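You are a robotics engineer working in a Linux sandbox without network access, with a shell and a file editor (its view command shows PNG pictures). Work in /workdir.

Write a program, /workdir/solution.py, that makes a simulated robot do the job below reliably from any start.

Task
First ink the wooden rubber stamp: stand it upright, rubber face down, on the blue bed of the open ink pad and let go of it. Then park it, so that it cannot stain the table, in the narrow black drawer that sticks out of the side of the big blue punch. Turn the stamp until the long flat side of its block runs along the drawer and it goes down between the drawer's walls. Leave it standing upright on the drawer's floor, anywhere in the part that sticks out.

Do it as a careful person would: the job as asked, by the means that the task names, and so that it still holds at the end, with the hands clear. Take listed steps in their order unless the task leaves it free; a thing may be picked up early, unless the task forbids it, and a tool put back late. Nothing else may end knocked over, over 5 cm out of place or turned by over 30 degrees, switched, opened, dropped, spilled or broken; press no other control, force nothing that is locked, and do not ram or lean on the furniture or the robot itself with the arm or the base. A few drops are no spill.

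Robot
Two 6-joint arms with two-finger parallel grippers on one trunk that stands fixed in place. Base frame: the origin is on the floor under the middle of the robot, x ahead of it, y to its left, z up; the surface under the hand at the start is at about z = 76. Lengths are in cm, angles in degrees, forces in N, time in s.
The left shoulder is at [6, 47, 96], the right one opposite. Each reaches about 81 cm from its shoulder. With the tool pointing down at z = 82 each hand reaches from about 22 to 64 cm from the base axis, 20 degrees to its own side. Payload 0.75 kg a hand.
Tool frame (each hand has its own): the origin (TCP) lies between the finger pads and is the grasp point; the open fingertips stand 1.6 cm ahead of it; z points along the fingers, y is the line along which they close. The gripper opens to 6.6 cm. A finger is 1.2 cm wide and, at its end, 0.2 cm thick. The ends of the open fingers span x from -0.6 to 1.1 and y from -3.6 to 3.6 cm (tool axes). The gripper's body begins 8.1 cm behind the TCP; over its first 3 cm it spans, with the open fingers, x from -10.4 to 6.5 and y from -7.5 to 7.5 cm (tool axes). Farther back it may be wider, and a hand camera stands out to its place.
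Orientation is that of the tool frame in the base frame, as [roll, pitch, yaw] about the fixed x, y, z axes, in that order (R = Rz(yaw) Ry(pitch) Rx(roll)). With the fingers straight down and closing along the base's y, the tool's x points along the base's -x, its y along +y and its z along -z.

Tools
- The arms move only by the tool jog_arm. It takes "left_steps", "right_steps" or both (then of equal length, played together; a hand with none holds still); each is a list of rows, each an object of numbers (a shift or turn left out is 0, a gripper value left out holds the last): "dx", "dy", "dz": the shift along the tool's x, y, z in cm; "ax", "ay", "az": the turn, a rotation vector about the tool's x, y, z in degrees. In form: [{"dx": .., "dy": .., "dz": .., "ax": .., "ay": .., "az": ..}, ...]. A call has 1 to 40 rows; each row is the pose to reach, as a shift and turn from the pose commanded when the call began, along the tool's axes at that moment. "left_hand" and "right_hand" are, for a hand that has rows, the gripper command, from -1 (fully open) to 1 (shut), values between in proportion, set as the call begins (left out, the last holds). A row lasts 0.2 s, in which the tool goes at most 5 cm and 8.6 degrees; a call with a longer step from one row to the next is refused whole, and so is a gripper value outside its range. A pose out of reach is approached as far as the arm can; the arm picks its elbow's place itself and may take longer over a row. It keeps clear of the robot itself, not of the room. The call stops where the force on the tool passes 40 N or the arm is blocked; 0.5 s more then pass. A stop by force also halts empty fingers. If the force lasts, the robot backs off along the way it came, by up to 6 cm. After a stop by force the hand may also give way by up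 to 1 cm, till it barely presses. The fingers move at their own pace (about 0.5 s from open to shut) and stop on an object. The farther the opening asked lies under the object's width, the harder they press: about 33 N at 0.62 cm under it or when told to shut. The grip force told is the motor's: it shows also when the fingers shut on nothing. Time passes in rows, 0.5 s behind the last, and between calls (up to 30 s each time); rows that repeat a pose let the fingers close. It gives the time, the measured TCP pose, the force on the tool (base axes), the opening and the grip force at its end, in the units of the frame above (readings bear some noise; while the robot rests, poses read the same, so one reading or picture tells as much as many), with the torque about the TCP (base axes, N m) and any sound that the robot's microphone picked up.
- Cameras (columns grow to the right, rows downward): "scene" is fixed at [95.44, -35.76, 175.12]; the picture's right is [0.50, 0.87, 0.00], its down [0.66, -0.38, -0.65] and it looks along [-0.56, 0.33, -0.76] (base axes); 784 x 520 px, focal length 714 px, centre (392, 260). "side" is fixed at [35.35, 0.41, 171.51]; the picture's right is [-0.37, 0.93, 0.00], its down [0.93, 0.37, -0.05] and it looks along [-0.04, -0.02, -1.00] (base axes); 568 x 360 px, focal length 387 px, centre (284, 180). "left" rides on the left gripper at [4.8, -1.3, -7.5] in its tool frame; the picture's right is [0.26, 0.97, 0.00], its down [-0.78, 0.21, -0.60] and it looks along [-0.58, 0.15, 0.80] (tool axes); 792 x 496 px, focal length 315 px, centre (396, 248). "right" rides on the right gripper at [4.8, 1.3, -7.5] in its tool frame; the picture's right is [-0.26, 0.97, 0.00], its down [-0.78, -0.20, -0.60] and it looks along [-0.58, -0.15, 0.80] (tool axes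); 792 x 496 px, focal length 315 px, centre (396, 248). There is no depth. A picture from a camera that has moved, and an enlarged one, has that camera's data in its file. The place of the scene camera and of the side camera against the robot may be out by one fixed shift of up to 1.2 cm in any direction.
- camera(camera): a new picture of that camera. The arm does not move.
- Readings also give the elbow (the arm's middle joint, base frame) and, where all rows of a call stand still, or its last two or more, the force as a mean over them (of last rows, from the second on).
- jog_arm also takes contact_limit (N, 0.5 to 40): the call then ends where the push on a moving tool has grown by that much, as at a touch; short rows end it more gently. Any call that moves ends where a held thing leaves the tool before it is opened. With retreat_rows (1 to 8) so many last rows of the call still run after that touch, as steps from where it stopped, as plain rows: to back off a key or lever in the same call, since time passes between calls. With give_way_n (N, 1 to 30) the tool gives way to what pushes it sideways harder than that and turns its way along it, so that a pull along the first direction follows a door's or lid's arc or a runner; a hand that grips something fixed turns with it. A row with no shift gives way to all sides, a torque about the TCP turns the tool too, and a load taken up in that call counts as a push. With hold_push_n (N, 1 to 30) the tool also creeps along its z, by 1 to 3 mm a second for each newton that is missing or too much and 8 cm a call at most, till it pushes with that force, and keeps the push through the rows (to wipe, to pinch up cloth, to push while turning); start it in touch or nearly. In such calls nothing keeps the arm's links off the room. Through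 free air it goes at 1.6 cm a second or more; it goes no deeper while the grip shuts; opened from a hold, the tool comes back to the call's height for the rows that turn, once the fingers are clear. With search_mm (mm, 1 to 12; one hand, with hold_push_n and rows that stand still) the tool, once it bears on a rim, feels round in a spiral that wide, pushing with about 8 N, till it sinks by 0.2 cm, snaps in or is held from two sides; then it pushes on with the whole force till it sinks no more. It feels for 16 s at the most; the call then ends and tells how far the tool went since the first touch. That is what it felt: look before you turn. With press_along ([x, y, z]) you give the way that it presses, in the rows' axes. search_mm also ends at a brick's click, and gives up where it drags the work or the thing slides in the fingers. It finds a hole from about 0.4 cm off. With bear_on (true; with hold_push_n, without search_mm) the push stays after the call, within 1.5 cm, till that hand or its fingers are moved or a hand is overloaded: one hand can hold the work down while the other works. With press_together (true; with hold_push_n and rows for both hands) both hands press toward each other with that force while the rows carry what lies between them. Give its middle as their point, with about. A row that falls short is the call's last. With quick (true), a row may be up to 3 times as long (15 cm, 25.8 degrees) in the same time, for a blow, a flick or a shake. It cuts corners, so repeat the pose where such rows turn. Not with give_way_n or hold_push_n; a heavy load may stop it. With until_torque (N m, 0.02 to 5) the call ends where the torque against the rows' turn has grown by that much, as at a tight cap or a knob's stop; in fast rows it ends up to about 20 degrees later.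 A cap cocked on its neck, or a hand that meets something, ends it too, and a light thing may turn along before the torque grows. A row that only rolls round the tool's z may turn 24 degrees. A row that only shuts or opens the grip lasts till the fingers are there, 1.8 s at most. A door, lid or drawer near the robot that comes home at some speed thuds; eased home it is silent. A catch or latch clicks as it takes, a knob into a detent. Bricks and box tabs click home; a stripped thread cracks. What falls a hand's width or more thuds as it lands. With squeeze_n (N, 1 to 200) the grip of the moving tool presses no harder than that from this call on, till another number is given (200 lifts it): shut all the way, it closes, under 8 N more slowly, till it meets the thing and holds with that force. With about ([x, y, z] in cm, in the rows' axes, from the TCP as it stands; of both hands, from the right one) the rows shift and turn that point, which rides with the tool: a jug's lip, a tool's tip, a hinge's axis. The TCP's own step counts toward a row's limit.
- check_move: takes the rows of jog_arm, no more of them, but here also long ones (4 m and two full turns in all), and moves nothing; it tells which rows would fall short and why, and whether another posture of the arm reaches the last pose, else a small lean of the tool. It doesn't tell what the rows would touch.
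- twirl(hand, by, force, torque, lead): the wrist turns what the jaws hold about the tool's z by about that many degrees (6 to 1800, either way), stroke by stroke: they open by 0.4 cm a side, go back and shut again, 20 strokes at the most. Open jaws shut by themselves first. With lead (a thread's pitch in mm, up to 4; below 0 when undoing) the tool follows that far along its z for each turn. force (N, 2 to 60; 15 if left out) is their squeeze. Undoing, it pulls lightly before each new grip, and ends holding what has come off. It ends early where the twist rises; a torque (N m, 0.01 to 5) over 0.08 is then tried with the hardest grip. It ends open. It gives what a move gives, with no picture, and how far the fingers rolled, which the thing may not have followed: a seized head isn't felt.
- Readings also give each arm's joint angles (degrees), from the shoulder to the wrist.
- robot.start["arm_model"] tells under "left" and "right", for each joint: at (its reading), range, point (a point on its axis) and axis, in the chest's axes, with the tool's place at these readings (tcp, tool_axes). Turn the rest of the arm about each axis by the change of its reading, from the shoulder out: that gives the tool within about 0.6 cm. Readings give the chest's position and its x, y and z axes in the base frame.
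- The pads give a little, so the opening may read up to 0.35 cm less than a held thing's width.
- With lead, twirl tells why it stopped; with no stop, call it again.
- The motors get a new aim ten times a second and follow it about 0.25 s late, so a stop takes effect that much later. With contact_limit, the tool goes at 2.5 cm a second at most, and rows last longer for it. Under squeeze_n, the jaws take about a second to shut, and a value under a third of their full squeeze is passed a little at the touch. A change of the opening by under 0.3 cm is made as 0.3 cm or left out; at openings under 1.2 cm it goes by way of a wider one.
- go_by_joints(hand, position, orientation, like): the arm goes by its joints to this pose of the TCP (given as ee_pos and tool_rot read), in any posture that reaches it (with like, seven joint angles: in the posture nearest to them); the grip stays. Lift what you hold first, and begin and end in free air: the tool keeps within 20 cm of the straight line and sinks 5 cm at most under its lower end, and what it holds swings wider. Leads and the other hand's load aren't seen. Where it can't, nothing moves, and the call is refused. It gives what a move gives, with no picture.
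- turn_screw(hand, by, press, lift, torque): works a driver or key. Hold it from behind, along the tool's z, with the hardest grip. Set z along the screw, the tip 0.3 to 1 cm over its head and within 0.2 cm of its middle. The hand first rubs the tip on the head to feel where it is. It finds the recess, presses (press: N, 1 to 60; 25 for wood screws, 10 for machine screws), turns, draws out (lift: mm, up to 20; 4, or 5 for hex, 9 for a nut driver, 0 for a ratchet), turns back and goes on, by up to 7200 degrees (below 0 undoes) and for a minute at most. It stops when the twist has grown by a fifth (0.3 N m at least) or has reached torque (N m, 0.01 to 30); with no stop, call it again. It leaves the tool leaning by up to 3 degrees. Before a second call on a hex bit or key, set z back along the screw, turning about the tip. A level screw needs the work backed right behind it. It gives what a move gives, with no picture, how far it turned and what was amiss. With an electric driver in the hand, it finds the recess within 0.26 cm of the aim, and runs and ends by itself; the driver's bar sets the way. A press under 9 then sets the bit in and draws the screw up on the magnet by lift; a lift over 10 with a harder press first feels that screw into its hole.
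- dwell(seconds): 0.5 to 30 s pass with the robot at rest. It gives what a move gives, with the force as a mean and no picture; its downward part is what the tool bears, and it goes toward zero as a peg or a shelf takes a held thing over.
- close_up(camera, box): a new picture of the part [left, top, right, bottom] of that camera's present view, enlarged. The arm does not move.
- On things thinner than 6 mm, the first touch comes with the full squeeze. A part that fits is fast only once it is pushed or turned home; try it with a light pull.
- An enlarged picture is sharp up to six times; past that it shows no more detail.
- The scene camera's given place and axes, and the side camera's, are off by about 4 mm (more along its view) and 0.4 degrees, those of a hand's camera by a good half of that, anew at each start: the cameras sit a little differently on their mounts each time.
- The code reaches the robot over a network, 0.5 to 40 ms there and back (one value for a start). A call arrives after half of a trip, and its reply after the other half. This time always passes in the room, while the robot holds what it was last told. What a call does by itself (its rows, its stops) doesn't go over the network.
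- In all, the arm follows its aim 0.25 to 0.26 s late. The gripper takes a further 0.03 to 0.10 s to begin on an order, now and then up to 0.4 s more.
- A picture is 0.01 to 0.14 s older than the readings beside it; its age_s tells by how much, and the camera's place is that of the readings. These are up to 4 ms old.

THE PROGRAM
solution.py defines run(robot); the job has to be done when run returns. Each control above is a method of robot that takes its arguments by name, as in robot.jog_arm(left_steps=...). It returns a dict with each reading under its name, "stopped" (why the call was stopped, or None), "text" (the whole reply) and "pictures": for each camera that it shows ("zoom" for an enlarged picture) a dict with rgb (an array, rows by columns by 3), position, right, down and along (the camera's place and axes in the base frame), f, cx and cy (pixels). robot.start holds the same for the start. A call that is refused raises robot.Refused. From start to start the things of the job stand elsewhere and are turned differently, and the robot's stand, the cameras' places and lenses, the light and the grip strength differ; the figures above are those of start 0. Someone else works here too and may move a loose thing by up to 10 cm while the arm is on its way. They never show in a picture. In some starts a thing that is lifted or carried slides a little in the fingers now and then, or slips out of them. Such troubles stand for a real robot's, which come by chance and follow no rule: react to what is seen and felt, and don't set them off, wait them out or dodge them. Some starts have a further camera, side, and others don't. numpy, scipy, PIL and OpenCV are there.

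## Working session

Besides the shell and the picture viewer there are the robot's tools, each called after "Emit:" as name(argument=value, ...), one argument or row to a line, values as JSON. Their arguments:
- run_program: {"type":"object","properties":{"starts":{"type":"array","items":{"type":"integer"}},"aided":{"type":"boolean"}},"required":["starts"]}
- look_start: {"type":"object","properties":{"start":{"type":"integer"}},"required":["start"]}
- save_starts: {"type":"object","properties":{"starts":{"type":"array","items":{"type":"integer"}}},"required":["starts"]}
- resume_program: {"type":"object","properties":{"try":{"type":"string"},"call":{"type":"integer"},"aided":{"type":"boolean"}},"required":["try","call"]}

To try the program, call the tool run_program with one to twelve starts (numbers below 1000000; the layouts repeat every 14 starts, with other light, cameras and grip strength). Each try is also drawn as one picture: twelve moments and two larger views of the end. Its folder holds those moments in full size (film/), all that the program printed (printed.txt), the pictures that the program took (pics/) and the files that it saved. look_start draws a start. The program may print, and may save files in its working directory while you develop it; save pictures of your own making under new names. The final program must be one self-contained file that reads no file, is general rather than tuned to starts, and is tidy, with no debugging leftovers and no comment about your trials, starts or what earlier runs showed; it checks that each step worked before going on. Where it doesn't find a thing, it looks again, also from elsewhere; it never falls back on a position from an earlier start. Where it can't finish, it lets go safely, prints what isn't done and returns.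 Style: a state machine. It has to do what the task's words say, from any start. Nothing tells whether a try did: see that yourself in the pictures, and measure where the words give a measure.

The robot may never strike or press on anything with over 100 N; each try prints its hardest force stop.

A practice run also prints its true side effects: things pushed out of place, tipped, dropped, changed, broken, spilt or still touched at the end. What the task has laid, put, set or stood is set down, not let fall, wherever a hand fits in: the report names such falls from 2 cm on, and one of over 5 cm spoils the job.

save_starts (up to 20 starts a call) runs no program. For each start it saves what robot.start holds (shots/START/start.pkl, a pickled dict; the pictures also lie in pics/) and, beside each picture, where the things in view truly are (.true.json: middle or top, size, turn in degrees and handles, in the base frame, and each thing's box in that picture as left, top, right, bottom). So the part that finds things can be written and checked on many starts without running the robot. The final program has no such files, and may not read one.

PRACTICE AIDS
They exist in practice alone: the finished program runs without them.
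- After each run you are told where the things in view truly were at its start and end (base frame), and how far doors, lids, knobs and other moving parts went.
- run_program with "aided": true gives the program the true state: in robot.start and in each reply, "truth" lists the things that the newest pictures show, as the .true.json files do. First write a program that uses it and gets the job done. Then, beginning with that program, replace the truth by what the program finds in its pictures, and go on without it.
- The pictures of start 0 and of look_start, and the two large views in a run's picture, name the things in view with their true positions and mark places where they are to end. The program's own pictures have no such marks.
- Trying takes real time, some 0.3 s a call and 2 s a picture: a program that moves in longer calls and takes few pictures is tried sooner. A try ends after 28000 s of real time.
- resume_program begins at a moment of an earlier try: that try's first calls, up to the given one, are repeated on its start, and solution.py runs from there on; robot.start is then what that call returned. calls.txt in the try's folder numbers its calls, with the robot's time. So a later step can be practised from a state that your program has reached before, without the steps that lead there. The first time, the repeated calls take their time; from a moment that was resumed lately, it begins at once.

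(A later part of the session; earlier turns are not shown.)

```bash
cd /workdir/dev; cat parts/10_geometry.py parts/20_shapes.py parts/30_edges.py
```

```text
from collections import namedtuple
from itertools import product

import cv2
import numpy as np
from scipy import ndimage
from scipy.spatial.transform import Rotation

# ---------------------------------------------------------------------------
# Geometry. Lengths are in cm, angles in degrees, poses are 4 x 4 matrices.
# ---------------------------------------------------------------------------

TABLE = 76.0
UP = np.array([0.0, 0.0, 1.0])


def norm(v):
    return np.linalg.norm(v, axis=-1)


def unit(v):
    return v / np.maximum(norm(v), 1e-9)[..., None]


def wrap(angle, period=360.0):
    return (angle + period / 2) % period - period / 2


def turn(vector):
    return Rotation.from_rotvec(vector, degrees=True).as_matrix()


def turn_vector(matrix):
    return Rotation.from_matrix(matrix).as_rotvec(degrees=True)


def frame(place, axes=np.eye(3)):
    pose = np.eye(4)
    pose[:3, :3], pose[:3, 3] = axes, place
    return pose


def level(place, yaw):
    return frame(place, turn(yaw * UP))


def bearing(vector):
    return np.degrees(np.arctan2(vector[..., 1], vector[..., 0]))


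def yaw_of(pose):
    return bearing(pose[:3, 0])


def tilt_of(pose):
    return np.degrees(np.arccos(np.clip(pose[2, 2], -1, 1)))


def laid_flat(pose, height):
    return level(np.r_[pose[:2, 3], height], yaw_of(pose))


def inverse(pose):
    return frame(-pose[:3, :3].T @ pose[:3, 3], pose[:3, :3].T)


def carry(pose, points):
    """Points given in the pose's own axes, in the axes that the pose is given in."""
    return np.asarray(points, float) @ pose[:3, :3].T + pose[:3, 3]


def shifted(pose, shift):
    return frame(pose[:3, 3] + shift, pose[:3, :3])


def turned(pose, matrix):
    return frame(pose[:3, 3], matrix @ pose[:3, :3])


def nudged(pose, step):
    """The pose shifted by step[:3] and turned on the spot by step[3:]."""
    return frame(pose[:3, 3] + step[:3], turn(step[3:]) @ pose[:3, :3])


def step_between(start, end):
    return np.r_[end[:3, 3] - start[:3, 3], turn_vector(end[:3, :3] @ start[:3, :3].T)]


def within_reach(points):
    return (points[..., 0] > 12) & (points[..., 0] < 85) & (np.abs(points[..., 1]) < 90)


def white_balance(rgb):
    """Gains for red, green and blue that leave grey things with the same slight blue in any picture."""
    pixels = cv2.resize(rgb, None, fx=0.2, fy=0.2, interpolation=cv2.INTER_AREA).reshape(-1, 3)
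    tints = np.log(pixels[(pixels.min(axis=1) > 20) & (pixels.max(axis=1) < 245)]) - [-0.06, 0.01, 0.05]
    tints -= tints.mean(axis=1, keepdims=True)
    cast = np.zeros(3)
    for radius in (0.3, 0.2, 0.12):
        cast = np.median(np.vstack([cast, tints[norm(tints - cast) < radius]]), axis=0)
    return np.exp(-0.85 * cast).astype(np.float32)


class View:
    """A picture together with its camera.

    hidden marks what the hand and its load cover; slack is how far the camera may be out in its
    height and in its two tilts; whole is the view that an enlargement is part of.
    """

    def __init__(self, picture, camera=None, whole=None):
        self.camera, self.whole = camera, whole
        self.rgb = np.asarray(picture["rgb"], np.float32)
        self.size = np.array(self.rgb.shape[1::-1])
        self.eye = np.array(picture["position"], float)
        self.axes = np.array([picture[key] for key in ("right", "down", "along")], float)
        self.f = picture["f"]
        self.centre = np.array([picture["cx"], picture["cy"]]) - 0.5
        self.smooth = cv2.GaussianBlur(self.rgb, (0, 0), 0.9) * white_balance((whole or self).rgb)
        self.hue, self.sat, self.val = cv2.split(cv2.cvtColor(self.smooth, cv2.COLOR_RGB2HSV))
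        self.light = np.log(self.smooth.mean(axis=2) + 10)
        self.blueness = np.log((self.smooth[..., 2] + 6) / (self.smooth[..., 0] + 6))
        self.hidden = np.zeros(self.val.shape, bool)
        self.slack = np.zeros(3)

    def turn_about(self, point, matrix):
        self.eye = point + matrix @ (self.eye - point)
        self.axes = self.axes @ matrix.T

    def depth(self, points):
        return (points - self.eye) @ self.axes[2]

    def scale(self, point):
        """Pixels per cm at a point."""
        return self.f / max(self.depth(point), 5.0)

    def project(self, points):
        local = (points - self.eye) @ self.axes.T
        return self.centre + self.f * local[..., :2] / np.maximum(local[..., 2:], 1e-3)

    def holds(self, pixels, border=2):
        return np.all((pixels >= border) & (pixels <= self.size - 1 - border), axis=-1)

    def shows(self, pixels):
        """Which pixels lie in the picture with nothing of the robot's in front."""
        spots = np.clip(np.rint(pixels), 0, self.size - 1).astype(int)
        return self.holds(pixels, 4) & ~self.hidden[spots[..., 1], spots[..., 0]]

    def rays(self, pixels):
        flat = (np.asarray(pixels, float) - self.centre) / self.f
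        return unit(flat @ self.axes[:2] + self.axes[2])

    def on_level(self, pixels, height):
        rays = self.rays(pixels)
        return self.eye + rays * (height - self.eye[2]) / np.minimum(rays[..., 2:], -1e-3)


def sample(image, pixels):
    return ndimage.map_coordinates(image, [pixels[..., 1], pixels[..., 0]], order=1, mode="nearest")


# ---------------------------------------------------------------------------
# Shapes of the things, each in its own axes.
# ---------------------------------------------------------------------------

# Stamp: origin in the middle of the rubber face, x along the block, z up the handle.
KNOB = np.array([0.0, 0.0, 6.2])
KNOB_RADIUS = 1.6
WAIST = np.array([0.0, 0.0, 3.3])
BLOCK = (np.array([0.0, 0.0, 1.03]), np.array([3.1, 1.5, 0.73]), 0.32)  # middle, half size, rounding
RUBBER = (np.array([0.0, 0.0, 0.17]), np.array([2.95, 1.35, 0.17]), 0.05)
LABEL = (np.array([0.0, 1.5, 0.8]), np.array([2.5, 0.02, 0.67]), 0.02)
HANDLE_HEIGHTS = np.linspace(2.0, KNOB[2], 15)
HANDLE_RADII = np.interp(HANDLE_HEIGHTS, [2.0, 3.5, 4.0, 6.0, 6.2], [0.89, 0.72, 0.82, 1.57, KNOB_RADIUS])

# Ink pad: origin in the middle of the top of the bed, x along its long side.
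BED_HEIGHT = 1.4
BED = (np.array([0.0, 0.0, -0.2]), np.array([5.0, 3.1, 0.2]), 0.2)

# Punch: origin on the table where the drawer leaves the housing, x out along the drawer.
CHAD_HEIGHT = 1.2
TRAY = np.array([6.0, 0.0, 3.0])  # middle of the part that sticks out
DRAWER_BOXES = np.array([
    [[-3.0, -3.35, 1.0], [11.6, 3.35, 1.2]],     # floor
    [[-3.0, -3.35, 1.0], [11.6, -3.15, 4.0]],    # side walls
    [[-3.0, 3.15, 1.0], [11.6, 3.35, 4.0]],
    [[11.4, -3.35, 1.0], [11.6, 3.35, 4.0]],     # end wall
    [[12.2, -3.75, 1.0], [12.55, 3.75, 4.6]],    # front plate
    [[12.5, -0.9, 1.9], [14.4, 0.9, 3.7]]])      # pull
PUNCH_BOXES = np.array([
    [[-36.0, -20.2, 0.4], [-0.2, -3.8, 4.6]],    # paper table
    [[-36.0, -3.8, 4.2], [0.0, 3.8, 4.8]],       # bridge over the drawer
    [[-36.0, 3.8, 0.4], [-0.2, 11.8, 4.6]],      # back of the base
    [[-36.0, 1.2, 4.8], [-0.2, 11.5, 11.0]],     # head
    [[-36.0, -0.6, 5.5], [-0.6, 1.2, 10.3]],     # bar in front of the head
    [[-0.2, 4.1, 6.8], [1.6, 7.5, 10.2]],        # hub of the lever
    [[0.0, 5.0, 8.5], [1.6, 6.6, 32.0]],         # arm of the lever
    [[-36.0, 4.5, 30.7], [1.0, 7.1, 33.3]]])     # handle of the lever
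ALL_BOXES = np.concatenate([DRAWER_BOXES, PUNCH_BOXES])


def grid(xs, ys, zs):
    return np.array([[x, y, z] for x in xs for y in ys for z in zs], float)


def box_edges(low, high):
    corners = grid(*zip(low, high))
    return [(corners[i], corners[i | bit]) for i in range(8) for bit in (1, 2, 4) if not i & bit]


def cut_up(edges, length):
    """Short pieces of the edges, as an array of pairs of points."""
    pieces = []
    for start, end in np.array(edges, float):
        points = np.linspace(start, end, int(round(norm(end - start) / length)) + 1)
        pieces += zip(points[:-1], points[1:])
    return np.array(pieces)


DRAWER_EDGES = cut_up(
    [((0, side * y, z), (11.4, side * y, z)) for side in (-1, 1)
     for y, z in ((3.35, 4.0), (3.15, 4.0), (3.15, 1.2), (3.35, 1.0))]
    + [((x, -3.15, z), (x, 3.15, z)) for x, z in ((11.6, 4.0), (11.4, 1.2), (0, 4.8), (0, 4.2))]
    + box_edges(*DRAWER_BOXES[4])
    + [((-0.2, a, z), (-0.2, b, z)) for a, b in ((-14, -4.2), (4.2, 11)) for z in (0.4, 4.6)]
    + [((-8, y, z), (-0.8, y, z)) for y, z in ((-3.8, 4.8), (-0.6, 10.3))], 1.2)
TRAY_SPOTS = TRAY + grid(range(-5, 6), (-2, 0, 2), [0])
BODY_SPOTS = np.vstack([grid(range(-15, -1, 2), range(-14, -4, 2), [4.6]),
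                        grid(range(-15, -1, 2), range(3, 11, 2), [11.0])])


def ray_hits(origin, rays, boxes):
    """How far each ray goes before it enters each box (inf for a miss)."""
    rays = np.where(np.abs(rays) < 1e-9, 1e-9, rays)
    times = (boxes - origin) / rays[:, None, None, :]
    enter, leave = times.min(axis=2).max(axis=-1), times.max(axis=2).min(axis=-1)
    return np.where((enter < leave) & (enter > 0), enter, np.inf)


def rays_past_box(origin, rays, box):
    """By how much each ray misses a rounded box (negative where it passes through)."""
    middle, half, rounding = box
    first = unit(np.cross(rays, [0.31, 0.52, 0.13]))[:, None]
    second = np.cross(rays[:, None], first)
    angles = np.linspace(0, np.pi, 8, endpoint=False)[:, None]
    across = np.concatenate([unit(np.cross(rays[:, None], np.eye(3))),
                             first * np.cos(angles) + second * np.sin(angles)], axis=1)
    return (np.abs(across @ (middle - origin)) - np.abs(across) @ (half - rounding)).max(axis=1) - rounding


def rays_past_stamp(origin, rays):
    """By how much each ray misses the stamp's wood, some of which the rubber may hide."""
    to_axis = HANDLE_HEIGHTS[:, None] * UP - origin
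    handle = np.sqrt(np.maximum(norm(to_axis) ** 2 - (rays @ to_axis.T) ** 2, 0)) - HANDLE_RADII
    gaps = np.minimum(handle.min(axis=1), rays_past_box(origin, rays, BLOCK))
    return gaps if origin[2] > 0 else np.maximum(gaps, -rays_past_box(origin, rays, RUBBER))


def rays_past_labelled_stamp(origin, rays):
    """The same when the long side that bears the label is the one in view."""
    mirror = [1, np.copysign(1, origin[1]), 1]
    gaps = rays_past_stamp(origin, rays)
    return np.maximum(gaps, -rays_past_box(origin * mirror, rays * mirror, LABEL)) if abs(origin[1]) > 2 else gaps


def rays_past_bed(origin, rays):
    return rays_past_box(origin, rays, BED)


# gaps: by how much rays miss it; pivot: what it turns about in a fit; filling: points all over it.
Shape = namedtuple("Shape", "gaps pivot filling")
STAMP_SHAPE = Shape(rays_past_stamp, KNOB, np.vstack([
    grid(np.linspace(-2.6, 2.6, 7), (-1, 0, 1), (1.2, 1.6)), grid([0], [0], HANDLE_HEIGHTS),
    KNOB + grid(*[(-0.7, 0, 0.7)] * 3)]))
STAMP_SHAPES = [STAMP_SHAPE, STAMP_SHAPE._replace(gaps=rays_past_labelled_stamp)]
BED_SHAPE = Shape(rays_past_bed, np.zeros(3), grid(np.linspace(-4.6, 4.6, 16), np.linspace(-2.7, 2.7, 10), [0]))
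FACE = grid((-3.1, 3.1), (-1.5, 1.5), [0])


def lowest_of(stamp):
    return min(carry(stamp, FACE)[:, 2].min(), carry(stamp, KNOB)[2] - KNOB_RADIUS)


def is_upright(stamp):
    return tilt_of(stamp) < 10


def has_fallen(stamp):
    return tilt_of(stamp) > 45


# ---------------------------------------------------------------------------
# Seeing dark things (the drawer, the fingers) by their straight edges.
# ---------------------------------------------------------------------------

class EdgeMatch:
    """How well pieces of edge fit a picture at a pose and at small steps from it.

    sides is 1 or -1 where the picture must turn blue on that side of a piece, else 0.
    """

    def __init__(self, view, pose, pieces, sides, reach):
        ends = view.project(carry(pose, pieces))
        along = ends[:, 1] - ends[:, 0]
        across = unit(along) @ np.array([[0.0, 1.0], [-1.0, 0.0]])
        self.reach = int(reach)
        offsets = np.arange(-self.reach - 2, self.reach + 3)
        spots = ends[:, None, 0] + np.linspace(0.1, 0.9, 5)[:, None] * along[:, None]
        spots = spots[:, :, None] + offsets[:, None] * across[:, None, None]
        light, blue = (sample(image, spots) for image in (view.light, view.blueness))
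        light = np.abs(np.median(light[..., 3:-1] - light[..., 1:-3], axis=1))
        blue = np.maximum(np.median(blue[..., 4:] - blue[..., :-4], axis=1) * sides[:, None], 0)
        raw = light / 0.06 + blue / 0.12
        peaks = raw >= ndimage.maximum_filter1d(raw, 3)
        strength = light ** 2 / (light ** 2 + 0.06 ** 2) + 1.5 * blue ** 2 / (blue ** 2 + 0.15 ** 2)
        self.seen = view.shows(spots[:, 2, 2:-2])
        self.peaks = strength * peaks * self.seen
        self.most = 1 + 1.5 * np.abs(sides)
        middles = pieces.mean(axis=1)
        here = view.project(carry(pose, middles))
        self.slopes = np.stack([((view.project(carry(nudged(pose, 0.01 * step), middles)) - here)
                                 * across).sum(axis=1) / 0.01 for step in np.eye(6)], axis=1)

    def table(self, blur):
        """The fit of each piece at each offset, forgiving misses of about blur pixels."""
        span = np.arange(-int(3 * blur), int(3 * blur) + 1)
        best = ndimage.grey_dilation(np.log(self.peaks + 1e-6), structure=-(span[None] / blur) ** 2 / 2)
        return np.where(self.seen, np.exp(best), 0.3 * self.most[:, None])

    def columns(self, steps):
        return np.clip(np.rint(steps @ self.slopes.T).astype(int) + self.reach, 0, 2 * self.reach)

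    def best_step(self, spread, taken, sigma, blurs):
        """Search among steps of about this spread; taken + step is expected within sigma."""
        random = np.random.default_rng(0)
        steps = np.zeros((1, 6))
        for blur in blurs:
            tries = random.normal(size=(3000, 6)) * spread * blur / blurs[0]
            tries *= random.choice([1.0, 0.4] if len(steps) == 1 else [0.5, 0.2, 0.08], (len(tries), 1))
            steps = np.vstack([steps, steps[random.integers(len(steps), size=len(tries))] + tries])
            scores = self.table(blur)[np.arange(len(self.most)), self.columns(steps)].sum(axis=1)
            scores -= (((taken + steps) / np.maximum(sigma, 1e-3)) ** 2).sum(axis=1) / 2
            steps = steps[np.argsort(-scores)[:20]]
        return steps[0]

    def rating(self, blur):
        """The share of the visible edges that the picture bears out, and how many are visible."""
        seen = self.seen[:, self.reach]
        return self.table(blur)[seen, self.reach].sum() / max(self.most[seen].sum(), 1), int(seen.sum())


def match_drawer(view, pose, reach):
    """The EdgeMatch of the drawer, reach in cm. It turns about the middle of the tray."""
    boxes = ALL_BOXES - TRAY
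    pieces = DRAWER_EDGES - TRAY
    eye = carry(inverse(pose), view.eye)
    sight = pieces.mean(axis=1) - eye
    ends = view.project(carry(pose, pieces))
    keep = ((ray_hits(eye, unit(sight), boxes).min(axis=1) > norm(sight) - 0.1)
            & (view.depth(carry(pose, pieces)).min(axis=1) > 3) & (norm(ends[:, 1] - ends[:, 0]) > 2))
    pieces, sight = pieces[keep], sight[keep]
    aside = 0.12 * unit(np.cross(sight, pieces[:, 1] - pieces[:, 0]))
    dark = []
    for sign in (-1, 1):
        hits = ray_hits(eye, unit(sight + sign * aside), boxes)
        dark.append(np.isfinite(hits.min(axis=1)) & (hits.argmin(axis=1) < len(DRAWER_BOXES)))
    scale = view.scale(pose[:3, 3])
    return EdgeMatch(view, pose, pieces, 1.0 * dark[0] - dark[1], reach * scale + 6)


def fit_drawer(view, guess, sigma, rounds=(1.0, 0.3, 0.1)):
    """The punch's pose near the guess, the share of its edges that fit, and their number."""
    first = pose = guess @ frame(TRAY)
    scale = view.scale(pose[:3, 3])
    fine = max(1.2, 0.06 * scale)
    for share in rounds:
        spread = share * np.asarray(sigma)
        match = match_drawer(view, pose, 3 * spread[0] + 0.2 * spread[5])
        blurs = np.geomspace(max(0.3 * spread[0] * scale, 1.3 * fine), fine, 4)
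        pose = nudged(pose, match.best_step(spread, step_between(first, pose), sigma, blurs))
    return (pose @ frame(-TRAY), *match_drawer(view, pose, 0.3).rating(fine))


def chad_heaps(view):
    """Places where small white flecks lie on something dark and grey, the likeliest first."""
    scale = view.scale(view.on_level(view.size / 2, TABLE))
    size = 2 * int(0.9 * scale) + 1
    disc = cv2.getStructuringElement(cv2.MORPH_ELLIPSE, (size, size))
    ground = cv2.morphologyEx(view.light, cv2.MORPH_OPEN, disc)
    width = max(0.5, 0.15 * scale)
    xx, xy, yy = (ndimage.gaussian_filter(view.light, width, order=order) * (width ** 2 + 0.8)
                  for order in ((0, 2), (1, 1), (2, 0)))
    roundness = -(xx + yy) / 2 - np.hypot((xx - yy) / 2, xy)
    blue = cv2.blur(view.blueness, (2 * size, 2 * size))
    flecks = ((roundness > 0.03) & (roundness == cv2.dilate(roundness, np.ones((3, 3))))
              & (view.light - ground > 0.35) & (ground < np.log(110)) & (view.sat < 0.33)
              & (blue < 0.4) & (blue > -0.2))
    rows, columns = np.nonzero(flecks)
    points = view.on_level(np.c_[columns, rows], TABLE + CHAD_HEIGHT)
    weights = np.minimum(roundness[flecks], 0.1) * within_reach(points)
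    heaps = []
    while len(heaps) < 4 and weights.any():
        near = norm(points[:, None] - points) < 3.5
        members = near[np.argmax(near @ weights)]
        heaps.append(np.average(points[members], axis=0, weights=weights[members]))
        weights = weights * (norm(points - heaps[-1]) > 7)
    return heaps


def evidence(fit):
    """How far a fit of the drawer stands out from chance."""
    _, rating, count = fit
    return (rating - 0.3) * np.sqrt(count)


def with_colours(view, fit):
    """The fit, rated lower unless the drawer is dark and the punch behind it has its greyish blue."""
    pose, rating, count = fit
    tray, body = (view.project(carry(pose, spots)) for spots in (TRAY_SPOTS, BODY_SPOTS))
    blue = np.abs(sample(view.blueness, body[view.shows(body)]) - 0.4) < 0.22
    rating -= np.interp(np.median(sample(view.val, tray)), [80, 120], [0, 0.12])
    rating -= np.interp((blue.sum() + 2) / (len(blue) + 4), [0.1, 0.6], [0.15, 0])
    return pose, rating, count


def drawer_around(view, heap):
    """The best fit of the drawer around a heap of chads, whichever way it points."""
    def fit(guess, rounds):
        return with_colours(view, fit_drawer(view, guess, np.r_[1.6, 1.6, view.slack / 2, 6], rounds))

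    rough = [fit(level(np.r_[heap[:2], TABLE], yaw) @ frame([-TRAY[0], 0, 0]), [1.0]) for yaw in range(0, 360, 15)]
    rough.sort(key=evidence, reverse=True)
    return max((fit(pose, [0.5, 0.2, 0.1]) for pose, _, _ in rough[:4]), key=evidence)


def punch_sightings(view):
    """Poses that the punch may have, each with its rating. A half hidden drawer has to fit better."""
    for heap in chad_heaps(view):
        pose, rating, count = drawer_around(view, heap)
        rating -= np.interp(count, [15, 25, 50], [0.5, 0.08, 0])
        if rating > 0.48 and abs(pose[2, 3] - TABLE) < 2.2:
            yield pose, rating


def finger_edges(opening):
    """The outline of both fingertips as the hand's camera sees it, in tool axes."""
    near, far = np.array([0.88, 0.08, 1.6]), np.array([-0.13, 0.04, 1.6])
    outline = np.array([[0.93, 2.7, -0.7], near, far, [-1.06, 0.17, -1.6]]) + [0, opening / 2, 0]
    one = cut_up(list(zip(outline[:-1], outline[1:])), 0.3)
    return np.concatenate([one, one[:, ::-1] * [1, -1, 1]])


def camera_offset(view, tool, opening):
    """Where the fingers appear against where they are (tool axes), and how well they fit."""
    pieces = finger_edges(opening)
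    sides = np.full(len(pieces), 1.0)
    sigma = np.array([0.3, 0.3, 0.3, 0, 0, 0])
    pose = tool
    for share in (1.0, 0.3):
        match = EdgeMatch(view, pose, pieces, sides, 40 * share + 4)
        blurs = np.geomspace(4 * share + 1, 1.2, 3)
        pose = nudged(pose, match.best_step(share * sigma, step_between(tool, pose), sigma, blurs))
    return (inverse(tool) @ pose)[:3, 3], EdgeMatch(view, pose, pieces, sides, 8).rating(1.5)[0]


def finger_mask(view, tool, opening):
    """The pixels of a hand's picture that its fingers may cover."""
    section = np.array([[0.95, -0.05, 1.7], [-0.2, -0.05, 1.7], [1.0, 0.3, 1.7], [1.05, 3.7, -1.6],
                        [2.1, 0.0, -3.0], [2.3, 2.5, -3.0], [-3.4, 0.0, -5.5], [1.0, 0.0, -5.5],
                        [1.0, 6.0, -3.4], [1.0, 6.0, -6.5], [-3.4, 6.0, -6.5]]) + [0, opening / 2, 0]
    mask = np.zeros(view.val.shape, np.uint8)
    for side in (-1, 1):
        pixels = np.clip(view.project(carry(tool, section * [1, side, 1])), -3000, 3000)
        cv2.fillConvexPoly(mask, cv2.convexHull(pixels.astype(np.int32)), 1)
    return cv2.dilate(mask, np.ones((5, 5))) > 0
```

```bash
cd /workdir/dev; cat parts/35_outlines.py parts/40_robot.py parts/50_plan.py
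```

```text
# ---------------------------------------------------------------------------
# Seeing coloured things (the stamp, the pad's bed) by their outlines.
# ---------------------------------------------------------------------------

# mask: the pixels of a colour; contrast: an image that falls off at their rim.
Colour = namedtuple("Colour", "mask contrast")


def without_specks(mask):
    return cv2.morphologyEx(mask.astype(np.uint8), cv2.MORPH_OPEN, np.ones((3, 3))) > 0


def wood(view):
    warmth = view.smooth[..., 0] - view.smooth[..., 2]
    mask = (view.hue > 16) & (view.hue < 44) & ((view.sat > 0.26) | (warmth > 40)) & (view.val > 28)
    return Colour(without_specks(mask), warmth)


def ink(view):
    mask = (view.hue > 215.5) & (view.hue < 238) & (view.sat > 0.4) & (view.val > 55)
    return Colour(without_specks(mask), view.smooth[..., 2] - view.smooth[..., 1])


class Outline:
    """The rays that graze a patch of colour where it ends sharply, rather than fading in glare or shade."""

    def __init__(self, view, colour, patch):
        self.view, self.mask = view, colour.mask
        self.middle = np.argwhere(patch).mean(axis=0)[::-1]
        contours = cv2.findContours(patch.astype(np.uint8), cv2.RETR_EXTERNAL, cv2.CHAIN_APPROX_NONE)[0]
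        pixels = np.concatenate(contours)[:, 0].astype(float)
        pixels = pixels[view.shows(pixels)]
        pixels = pixels[::1 + len(pixels) // 160]
        slope = np.gradient(cv2.GaussianBlur(patch.astype(np.float32), (0, 0), 2))
        outward = -unit(np.c_[sample(slope[1], pixels), sample(slope[0], pixels)])
        offsets = np.arange(-3, 4.1, 0.5)
        profile = sample(colour.contrast, pixels[:, None] + offsets[:, None] * outward[:, None])
        drop = np.maximum(profile[:, :-2] - profile[:, 2:], 0.01)
        pixels += outward * (drop ** 4 @ offsets[1:-1] / (drop ** 4).sum(axis=1))[:, None]
        self.rays = view.rays(pixels[drop.max(axis=1) > 3])


def outlines(view, colour, height, areas):
    """Outlines of the patches whose area in square cm, taken at that height, lies within areas."""
    _, labels, stats, middles = cv2.connectedComponentsWithStats(colour.mask.astype(np.uint8))
    found = []
    for label in 1 + np.argsort(-stats[1:, cv2.CC_STAT_AREA])[:12]:
        pixels = stats[label, cv2.CC_STAT_AREA]
        place = view.on_level(middles[label], height)
        if pixels > 60 and within_reach(place) and areas[0] < pixels / view.scale(place) ** 2 < areas[1]:
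            found.append(Outline(view, colour, labels == label))
    return [outline for outline in found if len(outline.rays) >= 20][:3]


def pixels_near(view, shape, pose, margin):
    """The pixels within margin of a shape at that pose."""
    coarse = view.size // 4
    pixels = np.stack(np.meshgrid(*(4 * np.arange(count) + 1.5 for count in coarse)), axis=-1)
    rays = view.rays(pixels.reshape(-1, 2))
    gaps = shape.gaps(carry(inverse(pose), view.eye), rays @ pose[:3, :3])
    return cv2.resize(gaps.reshape(coarse[::-1]), tuple(view.size.tolist())) < margin


class Fit:
    """The pose near a guess at which a shape fills an outline.

    sigma is how far the pose may lie from the guess (shift, then turn), doubt the same for the
    result. shown is the part of the shape that is in view. rating is 1 where the shape explains
    the whole outline and has the right colour all over.
    """

    def __init__(self, outline, shape, guess, sigma):
        view, rays = outline.view, outline.rays
        sigma = np.maximum(np.asarray(sigma, float), 1e-3)
        pose = guess = guess @ frame(shape.pivot)
        distance = norm(pose[:3, 3] - view.eye)
        fine = 0.03 + 0.6 / view.scale(pose[:3, 3])

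        def gaps(at):
            eye = carry(inverse(at), view.eye)
            return shape.gaps(eye + shape.pivot, rays @ at[:3, :3]) * distance / norm(eye)

        for width in np.r_[np.geomspace(1.0, fine, 9), [fine] * 4]:
            gap = gaps(pose)
            slopes = np.zeros((len(gap), 6))
            for axis in np.flatnonzero(sigma > 1e-3):
                slopes[:, axis] = (gaps(nudged(pose, 0.01 * np.eye(6)[axis])) - gap) / 0.01
            # A ray inside the shape may graze something in front of it, so it counts less.
            weights = (1 + (gap / width) ** 2) ** np.where(gap > 0, -0.5, -1.5)
            weights *= 30 / max(len(gap), 60) / min(width, 0.25) ** 2
            normal = slopes.T @ (slopes * weights[:, None]) + np.diag(sigma ** -2)
            pull = slopes.T @ (gap * weights) + step_between(guess, pose) / sigma ** 2
            step = -np.linalg.solve(normal, pull)
            pose = nudged(pose, step / max(1, norm(step[:3]) / 1.5, norm(step[3:]) / 15))
        gap = gaps(pose)
        self.pose = pose @ frame(-shape.pivot)
        self.doubt = np.sqrt(np.diag(np.linalg.inv(normal)))
        eye = carry(inverse(self.pose), view.eye)
        filling = view.project(carry(self.pose, shape.filling[shape.gaps(eye, unit(shape.filling - eye)) < 0]))
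        columns, rows = np.rint(filling[view.shows(filling)]).astype(int).T
        self.shown = len(rows) / max(len(filling), 1)
        self.share = np.mean(np.abs(gap) < 2 * fine) - np.mean(gap > 4 * fine)
        self.cover = outline.mask[rows, columns].sum() / max(len(rows), 1)
        self.rating = self.share * self.cover


def best_of(fits, least):
    return max((fit for fit in fits if fit.rating > least), key=lambda fit: fit.rating, default=None)


def follow(view, colour, shapes, guess, sigma, least):
    """The Fit of a thing that should be near the guess and look like one of the shapes, or None."""
    near = pixels_near(view, shapes[0], guess, 1 + 2 * max(sigma[:3]))
    _, labels, stats, _ = cv2.connectedComponentsWithStats((colour.mask & near).astype(np.uint8))
    patch = (labels > 0) & (stats[labels, cv2.CC_STAT_AREA] > 0.7 * view.scale(guess[:3, 3]) ** 2)
    if not patch.any():
        return None
    outline = Outline(view, colour, patch)
    return best_of([Fit(outline, shape, guess, sigma) for shape in shapes if len(outline.rays) >= 20], least)


def find_bed(view, least):
    """The Fit of the pad's bed, wherever it is, or None."""
    height = TABLE + BED_HEIGHT
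    sigma = np.r_[5, 5, view.slack, 60]
    fits = [Fit(outline, BED_SHAPE, level(view.on_level(outline.middle, height), yaw), sigma)
            for outline in outlines(view, ink(view), height, (8, 120)) for yaw in range(0, 180, 45)]
    return best_of([fit for fit in fits if fit.shown > 0.55 and abs(fit.pose[2, 3] - height) < 2.5], least)


# Ways for the stamp to rest, the likeliest first: standing, lying, leaning on something.
# Each has its turns from upright and how far these may be out.
POSTURES = [([[0, 0, 0]], 0),
            ([[89, 0, 0], [-89, 0, 0], [0, 108, 0], [0, -108, 0]], 6),
            ([[30, 0, 0], [-30, 0, 0], [65, 0, 0], [-65, 0, 0], [0, 30, 0], [0, -30, 0], [0, 70, 0], [0, -70, 0]], 15)]


def stamp_outlines(view, support):
    return outlines(view, wood(view), support + WAIST[2], (4, 110))


def find_stamp(view, least, support=TABLE, postures=POSTURES):
    """The Fit of the stamp, resting on a surface of about that height, or None."""
    found, best = stamp_outlines(view, support), None
    for tippings, leeway in postures:
        fits, sigma = [], np.r_[5, 5, view.slack + [0, leeway, leeway], 60]
        for tipping, outline, yaw, shape in product(tippings, found, range(0, 180, 45), STAMP_SHAPES):
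            resting = frame(np.zeros(3), turn(tipping)) @ frame(-WAIST)
            place = view.on_level(outline.middle, support - lowest_of(resting))
            fits.append(Fit(outline, shape, level(place, yaw) @ resting, sigma))
        fits = [fit for fit in fits if fit.shown > 0.5 and -2.5 < lowest_of(fit.pose) - TABLE < 6
                and within_reach(fit.pose[:3, 3]) and view.shows(view.project(carry(fit.pose, [KNOB, WAIST]))).all()]
        best = best_of(fits, (best.rating if best else least) + 0.2 * (leeway > 0)) or best
        if best and best.rating > 0.7:
            break
    return best


def find_stamp_again(view, expected):
    """The Fit of the stamp near where it is expected, unless it fits better elsewhere; or None."""
    near = follow(view, wood(view), STAMP_SHAPES, expected, [2, 2, 2, 4, 4, 15], 0.25)
    rating = near.rating if near else 0.25
    return find_stamp(view, rating + 0.05, lowest_of(expected), POSTURES[:1] if rating > 0.5 else POSTURES) or near


def find_held_stamp(view, tool, held):
    """The Fit of the stamp in the fingers, where it may have slid or swung, or None."""
    colour, best = wood(view), None
    for swing in (0, 20, -20, 45, -45, 70, -70):
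        knob = carry(held, KNOB)
        guess = tool @ frame(knob, turn([0, swing, 0])) @ frame(-knob) @ held
        best = follow(view, colour, STAMP_SHAPES, guess, [0.5, 0.5, 0.5, 10, 10, 10],
                      best.rating + 0.1 if best else 0.25) or best
        if best and best.rating > 0.6:
            break
    return best


# ---------------------------------------------------------------------------
# The robot: readings, pictures and moves.
# ---------------------------------------------------------------------------

class Trouble(Exception):
    """A step did not work out; the job goes on from a fresh look."""


class Rig:
    """The robot with its newest readings."""

    def __init__(self, robot):
        self.robot = robot
        self.readings = dict(robot.start)
        self.fixed_cameras = [name for name in ("scene", "side") if name in robot.start["pictures"]]
        self.arms = [Arm(self, name) for name in ("left", "right")]

    def call(self, control, **arguments):
        reply = getattr(self.robot, control)(**arguments)
        self.readings.update(reply)
        return reply

    def look(self, camera):
        return View(self.call("camera", camera=camera)["pictures"][camera], camera)

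    def look_closer(self, view, middle, share):
        """An enlargement of that share of a view's width and height, around a pixel."""
        whole = view.whole or view
        half = min(share * whole.f / view.f, 1) * whole.size / 2
        middle = np.clip(whole.project(view.eye + view.rays(middle)), half, whole.size - half)
        left, top, right, bottom = box = np.r_[middle - half, middle + half].astype(int).tolist()
        closer = View(self.call("close_up", camera=view.camera, box=box)["pictures"]["zoom"], view.camera, whole)
        closer.eye, closer.axes, closer.slack = whole.eye, whole.axes, whole.slack
        hidden = whole.hidden[top:bottom, left:right].astype(np.uint8)
        closer.hidden = cv2.resize(hidden, tuple(closer.size.tolist())) > 0
        return closer


class Arm:
    """One arm.

    Its soft joints trail the command, so the command is tracked beside the reading. The hand is
    truly turned a few degrees from what is read; skew holds that turn as last seen in a picture.
    """

    ROW_KEYS = ("dx", "dy", "dz", "ax", "ay", "az")
    WIDEST, NARROW = 6.6, 4.7                # openings of the fingers
    LEAD_RISING, LEAD_SINKING = 1.35, -0.35  # degrees by which the command leads the sticky shoulder

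    def __init__(self, rig, name):
        self.rig, self.name = rig, name
        model = rig.readings["arm_model"][name]
        shoulder, elbow, wrist = (np.array(model["point"][joint]) for joint in (1, 3, 5))
        self.shoulder = shoulder + rig.readings["chest position"]
        self.upper, self.fore = norm(elbow - shoulder), norm(wrist - elbow)
        self.hand = norm(model["tcp"] - wrist)
        self.skew = np.eye(3)
        self.sent, self.lead = self.read_pose(), 0.0
        self.mount, self.mount_rating = np.zeros(3), 0.0

    def reading(self, key):
        return self.rig.readings[f"{self.name}_{key}"]

    def read_pose(self):
        return frame(self.reading("ee_pos"),
                     Rotation.from_euler("xyz", self.reading("tool_rot"), degrees=True).as_matrix())

    @property
    def pose(self):
        return turned(self.read_pose(), self.skew)

    @property
    def command(self):
        return turned(self.sent, self.skew)

    @property
    def opening(self):
        return self.reading("opening")

    def grips(self):
        """Whether the fingers have stopped on something as wide as the stamp's handle."""
        return 1.0 < self.opening < 4.0

    def look(self):
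        """The hand's picture, with its camera put where the fingers in it show it to be."""
        view, tool = self.rig.look(self.name), self.pose
        view.turn_about(tool[:3, 3], self.skew)
        if self.opening > 6:
            offset, rating = camera_offset(view, tool, self.opening)
            if rating > max(self.mount_rating, 0.25):
                self.mount, self.mount_rating = offset, rating
        view.eye -= tool[:3, :3] @ self.mount
        view.hidden = finger_mask(view, tool, self.opening)
        view.slack = np.array([2.0, 4.0, 4.0])
        return view

    def level_by(self, view, seen):
        """Correct skew and view so that a thing seen in it stands level; returns its level pose."""
        correction = turn(yaw_of(seen) * UP) @ seen[:3, :3].T
        if norm(turn_vector(correction @ self.skew)) > 9:
            return seen
        self.skew = correction @ self.skew
        tip = self.pose[:3, 3]
        view.turn_about(tip, correction)
        return frame(tip, correction) @ frame(-tip) @ seen

    def led(self, pose, lead):
        """The pose with the whole arm raised about its shoulder."""
        axis = unit(np.cross(self.joints(pose)[0] - self.shoulder, UP))
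        return frame(self.shoulder, turn(lead * axis)) @ frame(-self.shoulder) @ pose

    def elevation(self, pose):
        wrist, elbow = (joint - self.shoulder for joint in self.joints(pose))
        return np.degrees(np.arctan2(elbow[2], elbow[:2] @ unit(wrist[:2])))

    def play(self, poses, **options):
        """Command these poses, one a row, with a row more wherever the shoulder turns back."""
        aims = [(self.sent, self.lead)]
        for pose in poses:
            pose, (last, lead) = turned(pose, self.skew.T), aims[-1]
            rise = self.elevation(pose) - self.elevation(last)
            if abs(rise) > 0.05 and rise * lead <= 0:
                lead = self.LEAD_RISING if rise > 0 else self.LEAD_SINKING
                aims.append((last, lead))
            aims.append((pose, lead))
        for first in range(1, len(aims), 40):
            batch, origin = aims[first:first + 40], inverse(self.led(self.sent, self.lead))
            steps = [step_between(np.eye(4), origin @ self.led(*aim)).round(4) for aim in batch]
            rows = [dict(zip(self.ROW_KEYS, step.tolist())) for step in steps]
            stopped = self.rig.call("jog_arm", **{f"{self.name}_steps": rows}, **options)["stopped"]
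            self.sent, self.lead = batch[-1]
            lag = step_between(self.pose, self.command)
            if stopped or norm(lag[:3]) > 6 or norm(lag[3:]) > 12:
                self.sent, self.lead = self.read_pose(), 0.0
                raise Trouble(stopped or f"the {self.name} arm fell short")

    def move(self, *targets, pace=2.0):
        """Go through the targets in straight lines, at pace cm a row."""
        poses, last = [], self.command
        for target in targets:
            step = step_between(last, target)
            count = 1 + int(max(norm(step[:3]) / pace, norm(step[3:]) / min(4 * pace, 7)))
            poses += [nudged(last, step * share) for share in np.linspace(0, 1, count + 1)[1:]]
            last = target
        self.play(poses)

    def move_by(self, step, pace=1.0):
        self.move(nudged(self.command, step), pace=pace)

    def settle(self, target, within, height_within):
        """Correct the command until the reading is at the target."""
        for _ in range(6):
            miss = step_between(self.pose, target)
            if norm(miss[:2]) < within and abs(miss[2]) < height_within and norm(miss[3:]) < 1.5 + 3 * within:
                return
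            miss[2] *= abs(miss[2]) > height_within
            self.move_by(miss)

    def sink(self, landing):
        """Step down toward the landing pose until something bears the hand.

        Joints that change direction stand still for a while, so a stall well above the landing
        has to last longer before it counts as a touch.
        """
        stride, stalled = 0.35, 0.0
        while True:
            miss = step_between(self.pose, landing)
            height = -miss[2]
            if stalled > (0.6 if self.reading("force")[2] > 16 else np.interp(height, [0.2, 1.4], [0.6, 3.5])):
                return
            if height < -2.5:
                raise Trouble("nothing was felt under the stamp")
            step = 0.5 * np.clip(miss, -0.8, 0.8) * (height > 1.0)
            step[2] = -stride
            self.move_by(step)
            sunk = landing[2, 3] + height - self.pose[2, 3]
            stalled = 0.0 if sunk > 0.6 * stride else stalled + stride - sunk

    def open(self, width=WIDEST):
        self.play([self.command] * 4, **{f"{self.name}_hand": 1 - 2 * width / self.WIDEST})
        if self.opening < width - 0.5:
            raise Trouble("the fingers did not open")

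    def shut(self, squeeze=200, rows=8):
        self.play([self.command] * rows, **{f"{self.name}_hand": 1}, squeeze_n=squeeze)

    def joints(self, poses):
        """Wrist and elbow for an array of tool poses."""
        wrist = poses[..., :3, 3] - self.hand * poses[..., :3, 2]
        span = np.minimum(norm(wrist - self.shoulder), self.upper + self.fore - 0.01)[..., None]
        toward = unit(wrist - self.shoulder)
        along = (span ** 2 + self.upper ** 2 - self.fore ** 2) / (2 * span)
        rise = np.sqrt(np.maximum(self.upper ** 2 - along ** 2, 0)) * unit(UP - toward * toward[..., 2:])
        return wrist, self.shoulder + along * toward + rise

    def strain(self, poses):
        """0 for a pose that is easy to reach, 1 at the limit of a joint or near a singular posture."""
        poses = np.concatenate([frame(np.zeros(3), self.skew.T) @ poses[..., :3], poses[..., 3:]], axis=-1)
        wrist, elbow = self.joints(poses)
        out = wrist - self.shoulder
        forearm, pointing = unit(wrist - elbow), poses[..., :3, 2]
        elbow_axis, wrist_axis = unit(np.cross(UP, out)), unit(np.cross(forearm, pointing))

        def angle(a, b):
            return np.degrees(np.arccos(np.clip((a * b).sum(axis=-1), -1, 1)))

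        full = self.upper + self.fore
        measures = [(norm(out), full - 10, full - 3.4), (norm(out), 20, 14), (norm(out[..., :2]), 15, 7),
                    (angle(forearm, pointing), 40, 14), (angle(forearm, pointing), 100, 122),
                    (angle(elbow_axis, wrist_axis), 50, 120), (angle(wrist_axis, poses[..., :3, 1]), 110, 165),
                    (angle(-UP, pointing), 55, 66)]
        return np.max([np.maximum((value - easy) / (limit - easy), 0) for value, easy, limit in measures], axis=0)


# ---------------------------------------------------------------------------
# Choosing a grasp. The knob is a ball, so the hand may come from any side.
# ---------------------------------------------------------------------------

STAND_OFF = 8.5     # the hand begins its approach this far from the knob
TOO_AWKWARD = 40.0  # a way that costs more than this is not tried
HAND_CAMERA = np.array([4.8, 0.0, -7.5])
ROBOT_PLATE = np.array([[[-24.0, -61.0, 77.0], [18.0, 61.0, 82.5]]])

# The hand as balls (x, y, z, radius): rail, both camera housings, open fingers, wrist.
HAND_BALLS = np.array(
    [[x, y, -8.3, 1.7] for x in (-1.2, 1.2) for y in (-6.2, -3.1, 0, 3.1, 6.2)]
    + [[-8.0, 0, -10.8, 3.0], [-4.5, 0, -11.0, 2.0], [5.4, 0, -8.2, 2.0]]
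    + [[x, y, -4.8, 1.5] for x in (-1.0, 1.2) for y in (-4.4, 4.4)]
    + [[0.2, y, -2.0, 1.3] for y in (-4.0, 4.0)]
    + [[0, 0, z, 3.5] for z in (-12.0, -16.0, -20.0)])


def hand_axes(heading, lean):
    """Tool axes with the fingers leaning from straight down toward the heading."""
    return turn(heading * UP) @ turn([0, -lean, 0]) @ np.diag([-1.0, 1.0, -1.0])


def backed_off(poses, distance):
    return poses @ frame([0, 0, -distance])


def raised(poses, height):
    return frame(height * UP) @ poses


def steepened(poses, angle):
    """The hand leaning less, and raised by as much as that makes the stamp's edge dip."""
    return raised(poses @ frame(np.zeros(3), turn([0, angle, 0])), 0.035 * angle)


def gap_to_boxes(points, boxes):
    outside = np.maximum(boxes[:, 0] - points[..., None, :], points[..., None, :] - boxes[:, 1])
    return (norm(np.maximum(outside, 0)) + np.minimum(outside.max(axis=-1), 0)).min(axis=-1)


def clearance(poses, punch):
    """The gap between the hand and the punch, the robot's plate or low things on the table."""
    balls = HAND_BALLS[:, :3] @ np.swapaxes(poses[..., :3, :3], -1, -2) + poses[..., None, :3, 3]
    gaps = np.minimum(balls[..., 2] - TABLE - 1.5, gap_to_boxes(balls, ROBOT_PLATE))
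    if punch is not None:
        gaps = np.minimum(gaps, gap_to_boxes(carry(inverse(punch), balls), ALL_BOXES))
    return (gaps - HAND_BALLS[:, 3]).min(axis=-1)


def awkwardness(arm, poses, punch):
    """A cost for each pose: about 0 if easy, over 10 if out of reach or touching something."""
    strain, gap = arm.strain(poses), clearance(poses, punch)
    return (5 * strain ** 2 + 100 * np.maximum(strain - 0.9, 0)
            + 0.4 * np.maximum(4.5 - gap, 0) ** 2 + 10 * np.maximum(1 - gap, 0))


def grasp_pose(stamp, axes):
    """The tool with the knob between its pads; a low knob is taken nearer to the fingertips."""
    return frame(carry(stamp, KNOB), axes) @ frame([-0.2, 0, -0.6 if has_fallen(stamp) else 0.3])


def righting(stamp):
    """The shortest turn that stands the stamp upright."""
    return unit(np.cross(stamp[:3, 2], UP)) * tilt_of(stamp)


def carrying(stamp, end, swing, punch, count):
    """Poses of the stamp on its way to hang over the end, low but clear of the drawer's walls."""
    knob, poses = carry(stamp, KNOB), []
    for share in np.linspace(0, 1, count):
        axes = turn(share * swing * UP) @ turn(share * righting(stamp)) @ stamp[:3, :3]
        pose = frame(knob + share * (end - knob), axes) @ frame(-KNOB)
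        gap = gap_to_boxes(carry(inverse(punch), pose[:3, 3]) * [1, 1, 0] + 3 * UP, ALL_BOXES)
        poses.append(raised(pose, TABLE + np.interp(gap, [6, 10], [5.8, 4.0]) - lowest_of(pose)))
    return np.array(poses)


def eased(arm, path, punch):
    """The tool's path, steepened midway if the wrist would otherwise straighten and lock."""
    bulge = np.sin(np.linspace(0, np.pi, len(path)))
    ways = {angle: np.array(list(map(steepened, path, angle * bulge))) for angle in (0, 10, 20, 30)}
    return ways[min(ways, key=lambda angle: angle / 4 + awkwardness(arm, ways[angle], punch).sum())]


def swung_up(stamp):
    """Where a fallen stamp comes to hang once it has been raised loosely by its knob."""
    knob = carry(stamp, KNOB) - 4 * stamp[:3, 2]
    knob[2] = lowest_of(stamp) + 8
    axes = turn(righting(stamp) * (1 - 20 / tilt_of(stamp))) @ stamp[:3, :3]
    return frame(knob, axes) @ frame(-KNOB)


def carry_costs(arm, grasps, stamp, goal, punch):
    """For both swings about the vertical that line the stamp up with the goal, each grasp's cost."""
    nearest = wrap(yaw_of(goal) - yaw_of(turned(stamp, turn(righting(stamp)))), 180)
    costs = {}
    for swing in (nearest, nearest - np.copysign(180, nearest)):
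        path = carrying(stamp, goal[:3, 3], swing, punch, 6)
        lifted, *midway, hovering, landed = (pose @ inverse(stamp) @ grasps
                                             for pose in (*path, frame(goal[:3, 3], path[-1, :3, :3])))
        ends = awkwardness(arm, np.array([lifted, hovering, landed, backed_off(landed, STAND_OFF)]), punch)
        between = np.minimum(*(angle / 4 + awkwardness(arm, steepened(np.array(midway), angle), punch)
                               for angle in (0, 20)))
        costs[swing] = (swing / 120) ** 2 + np.concatenate([ends, between]).max(axis=0)
    return costs


def easiest_grasp(arm, stamp, goal, punch, failed=()):
    """The cost and the tool pose of the best grasp for taking the stamp to the goal, unlike the failed ones."""
    grasps = np.array([grasp_pose(stamp, hand_axes(heading, lean)) for heading in range(-180, 180, 10)
                       for lean in range(0 if is_upright(stamp) else -40, 61, 5)])
    across_handle = np.abs(grasps[:, :3, 1] @ stamp[:3, 2]) < 0.3
    sees_knob = (inverse(stamp) @ grasps @ frame(HAND_CAMERA))[:, 2, 3] > 2
    grasps = grasps[across_handle & sees_knob]
    costs = np.maximum(awkwardness(arm, grasps, punch), awkwardness(arm, backed_off(grasps, STAND_OFF), punch))
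    costs += 3 * sum((grasps[:, :3, :3] * grasp[:3, :3]).sum(axis=(1, 2)) > 2.8 for grasp in failed)
    carried = swung_up(stamp) if has_fallen(stamp) else stamp
    holds = frame(carry(carried, KNOB) - carry(stamp, KNOB)) @ grasps
    handle = carried[:3, 2] @ holds[:, :3, :3]
    slant = np.degrees(np.arctan2(-handle[:, 0], -handle[:, 2]))
    costs += ((slant - 15) / (20 if is_upright(stamp) else 25)) ** 2
    costs += np.minimum(*carry_costs(arm, holds, carried, goal, punch).values())
    return costs.min(), grasps[costs.argmin()]


def best_lookout(arm, view, held, place, swing, punch):
    """Where to carry the stamp first, so that the hand camera sees much of the place beside it."""
    stamp, costs = arm.pose @ held, []
    spots = carry(place.pose, place.lookouts)
    for spot in spots:
        tool = carrying(stamp, spot, swing, punch, 2)[-1] @ inverse(held)
        shown = view.shows(view.project(carry(arm.pose @ inverse(tool) @ place.pose, place.landmarks)))
        detour = norm(spot - stamp[:3, 3]) + norm(place.pose[:3, 3] - spot)
        costs.append(awkwardness(arm, tool, punch) + 0.2 * detour - 10 * min(shown.mean(), 0.6)
                     + 3 * max(8 - gap_to_boxes(spot, ROBOT_PLATE), 0)
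                     + 3 * sum(norm(spot - used) < 3 for used in place.used_lookouts))
    return spots[np.argmin(costs)]


def route(arm, start, end, punch):
    """Poses for the empty hand, swinging round the shoulder, raised and drawn in as far as need be."""
    def polar(pose):
        out = pose[:3, 3] - arm.shoulder
        heading = bearing(pose[:3, 1]) - 90
        rest = turn_vector(hand_axes(heading, 0).T @ pose[:3, :3])
        return np.r_[bearing(out), norm(out[:2]), pose[2, 3], wrap(heading - bearing(out)), rest]

    def pose_at(values):
        place = arm.shoulder * [1, 1, 0] + turn(values[0] * UP) @ [values[1], 0, values[2]]
        return frame(place, hand_axes(values[0] + values[3], 0) @ turn(values[4:]))

    shares = np.linspace(0, 1, 13)[1:, None]
    direct = polar(start) * (1 - shares) + polar(end) * shares
    bulge = np.minimum(1.5 * np.sin(np.pi * shares), 1)
    routes = [(0.2 * (rise + abs(pull)), np.array([pose_at(values) for values in
                                              direct + bulge * [0, -pull, rise, 0, 0, 0, 0]]))
              for rise in (2, 6, 10) for pull in (0, 5, 10, -5)]
    return min(routes, key=lambda way: way[0] + awkwardness(arm, way[1], punch).sum())[1]
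```

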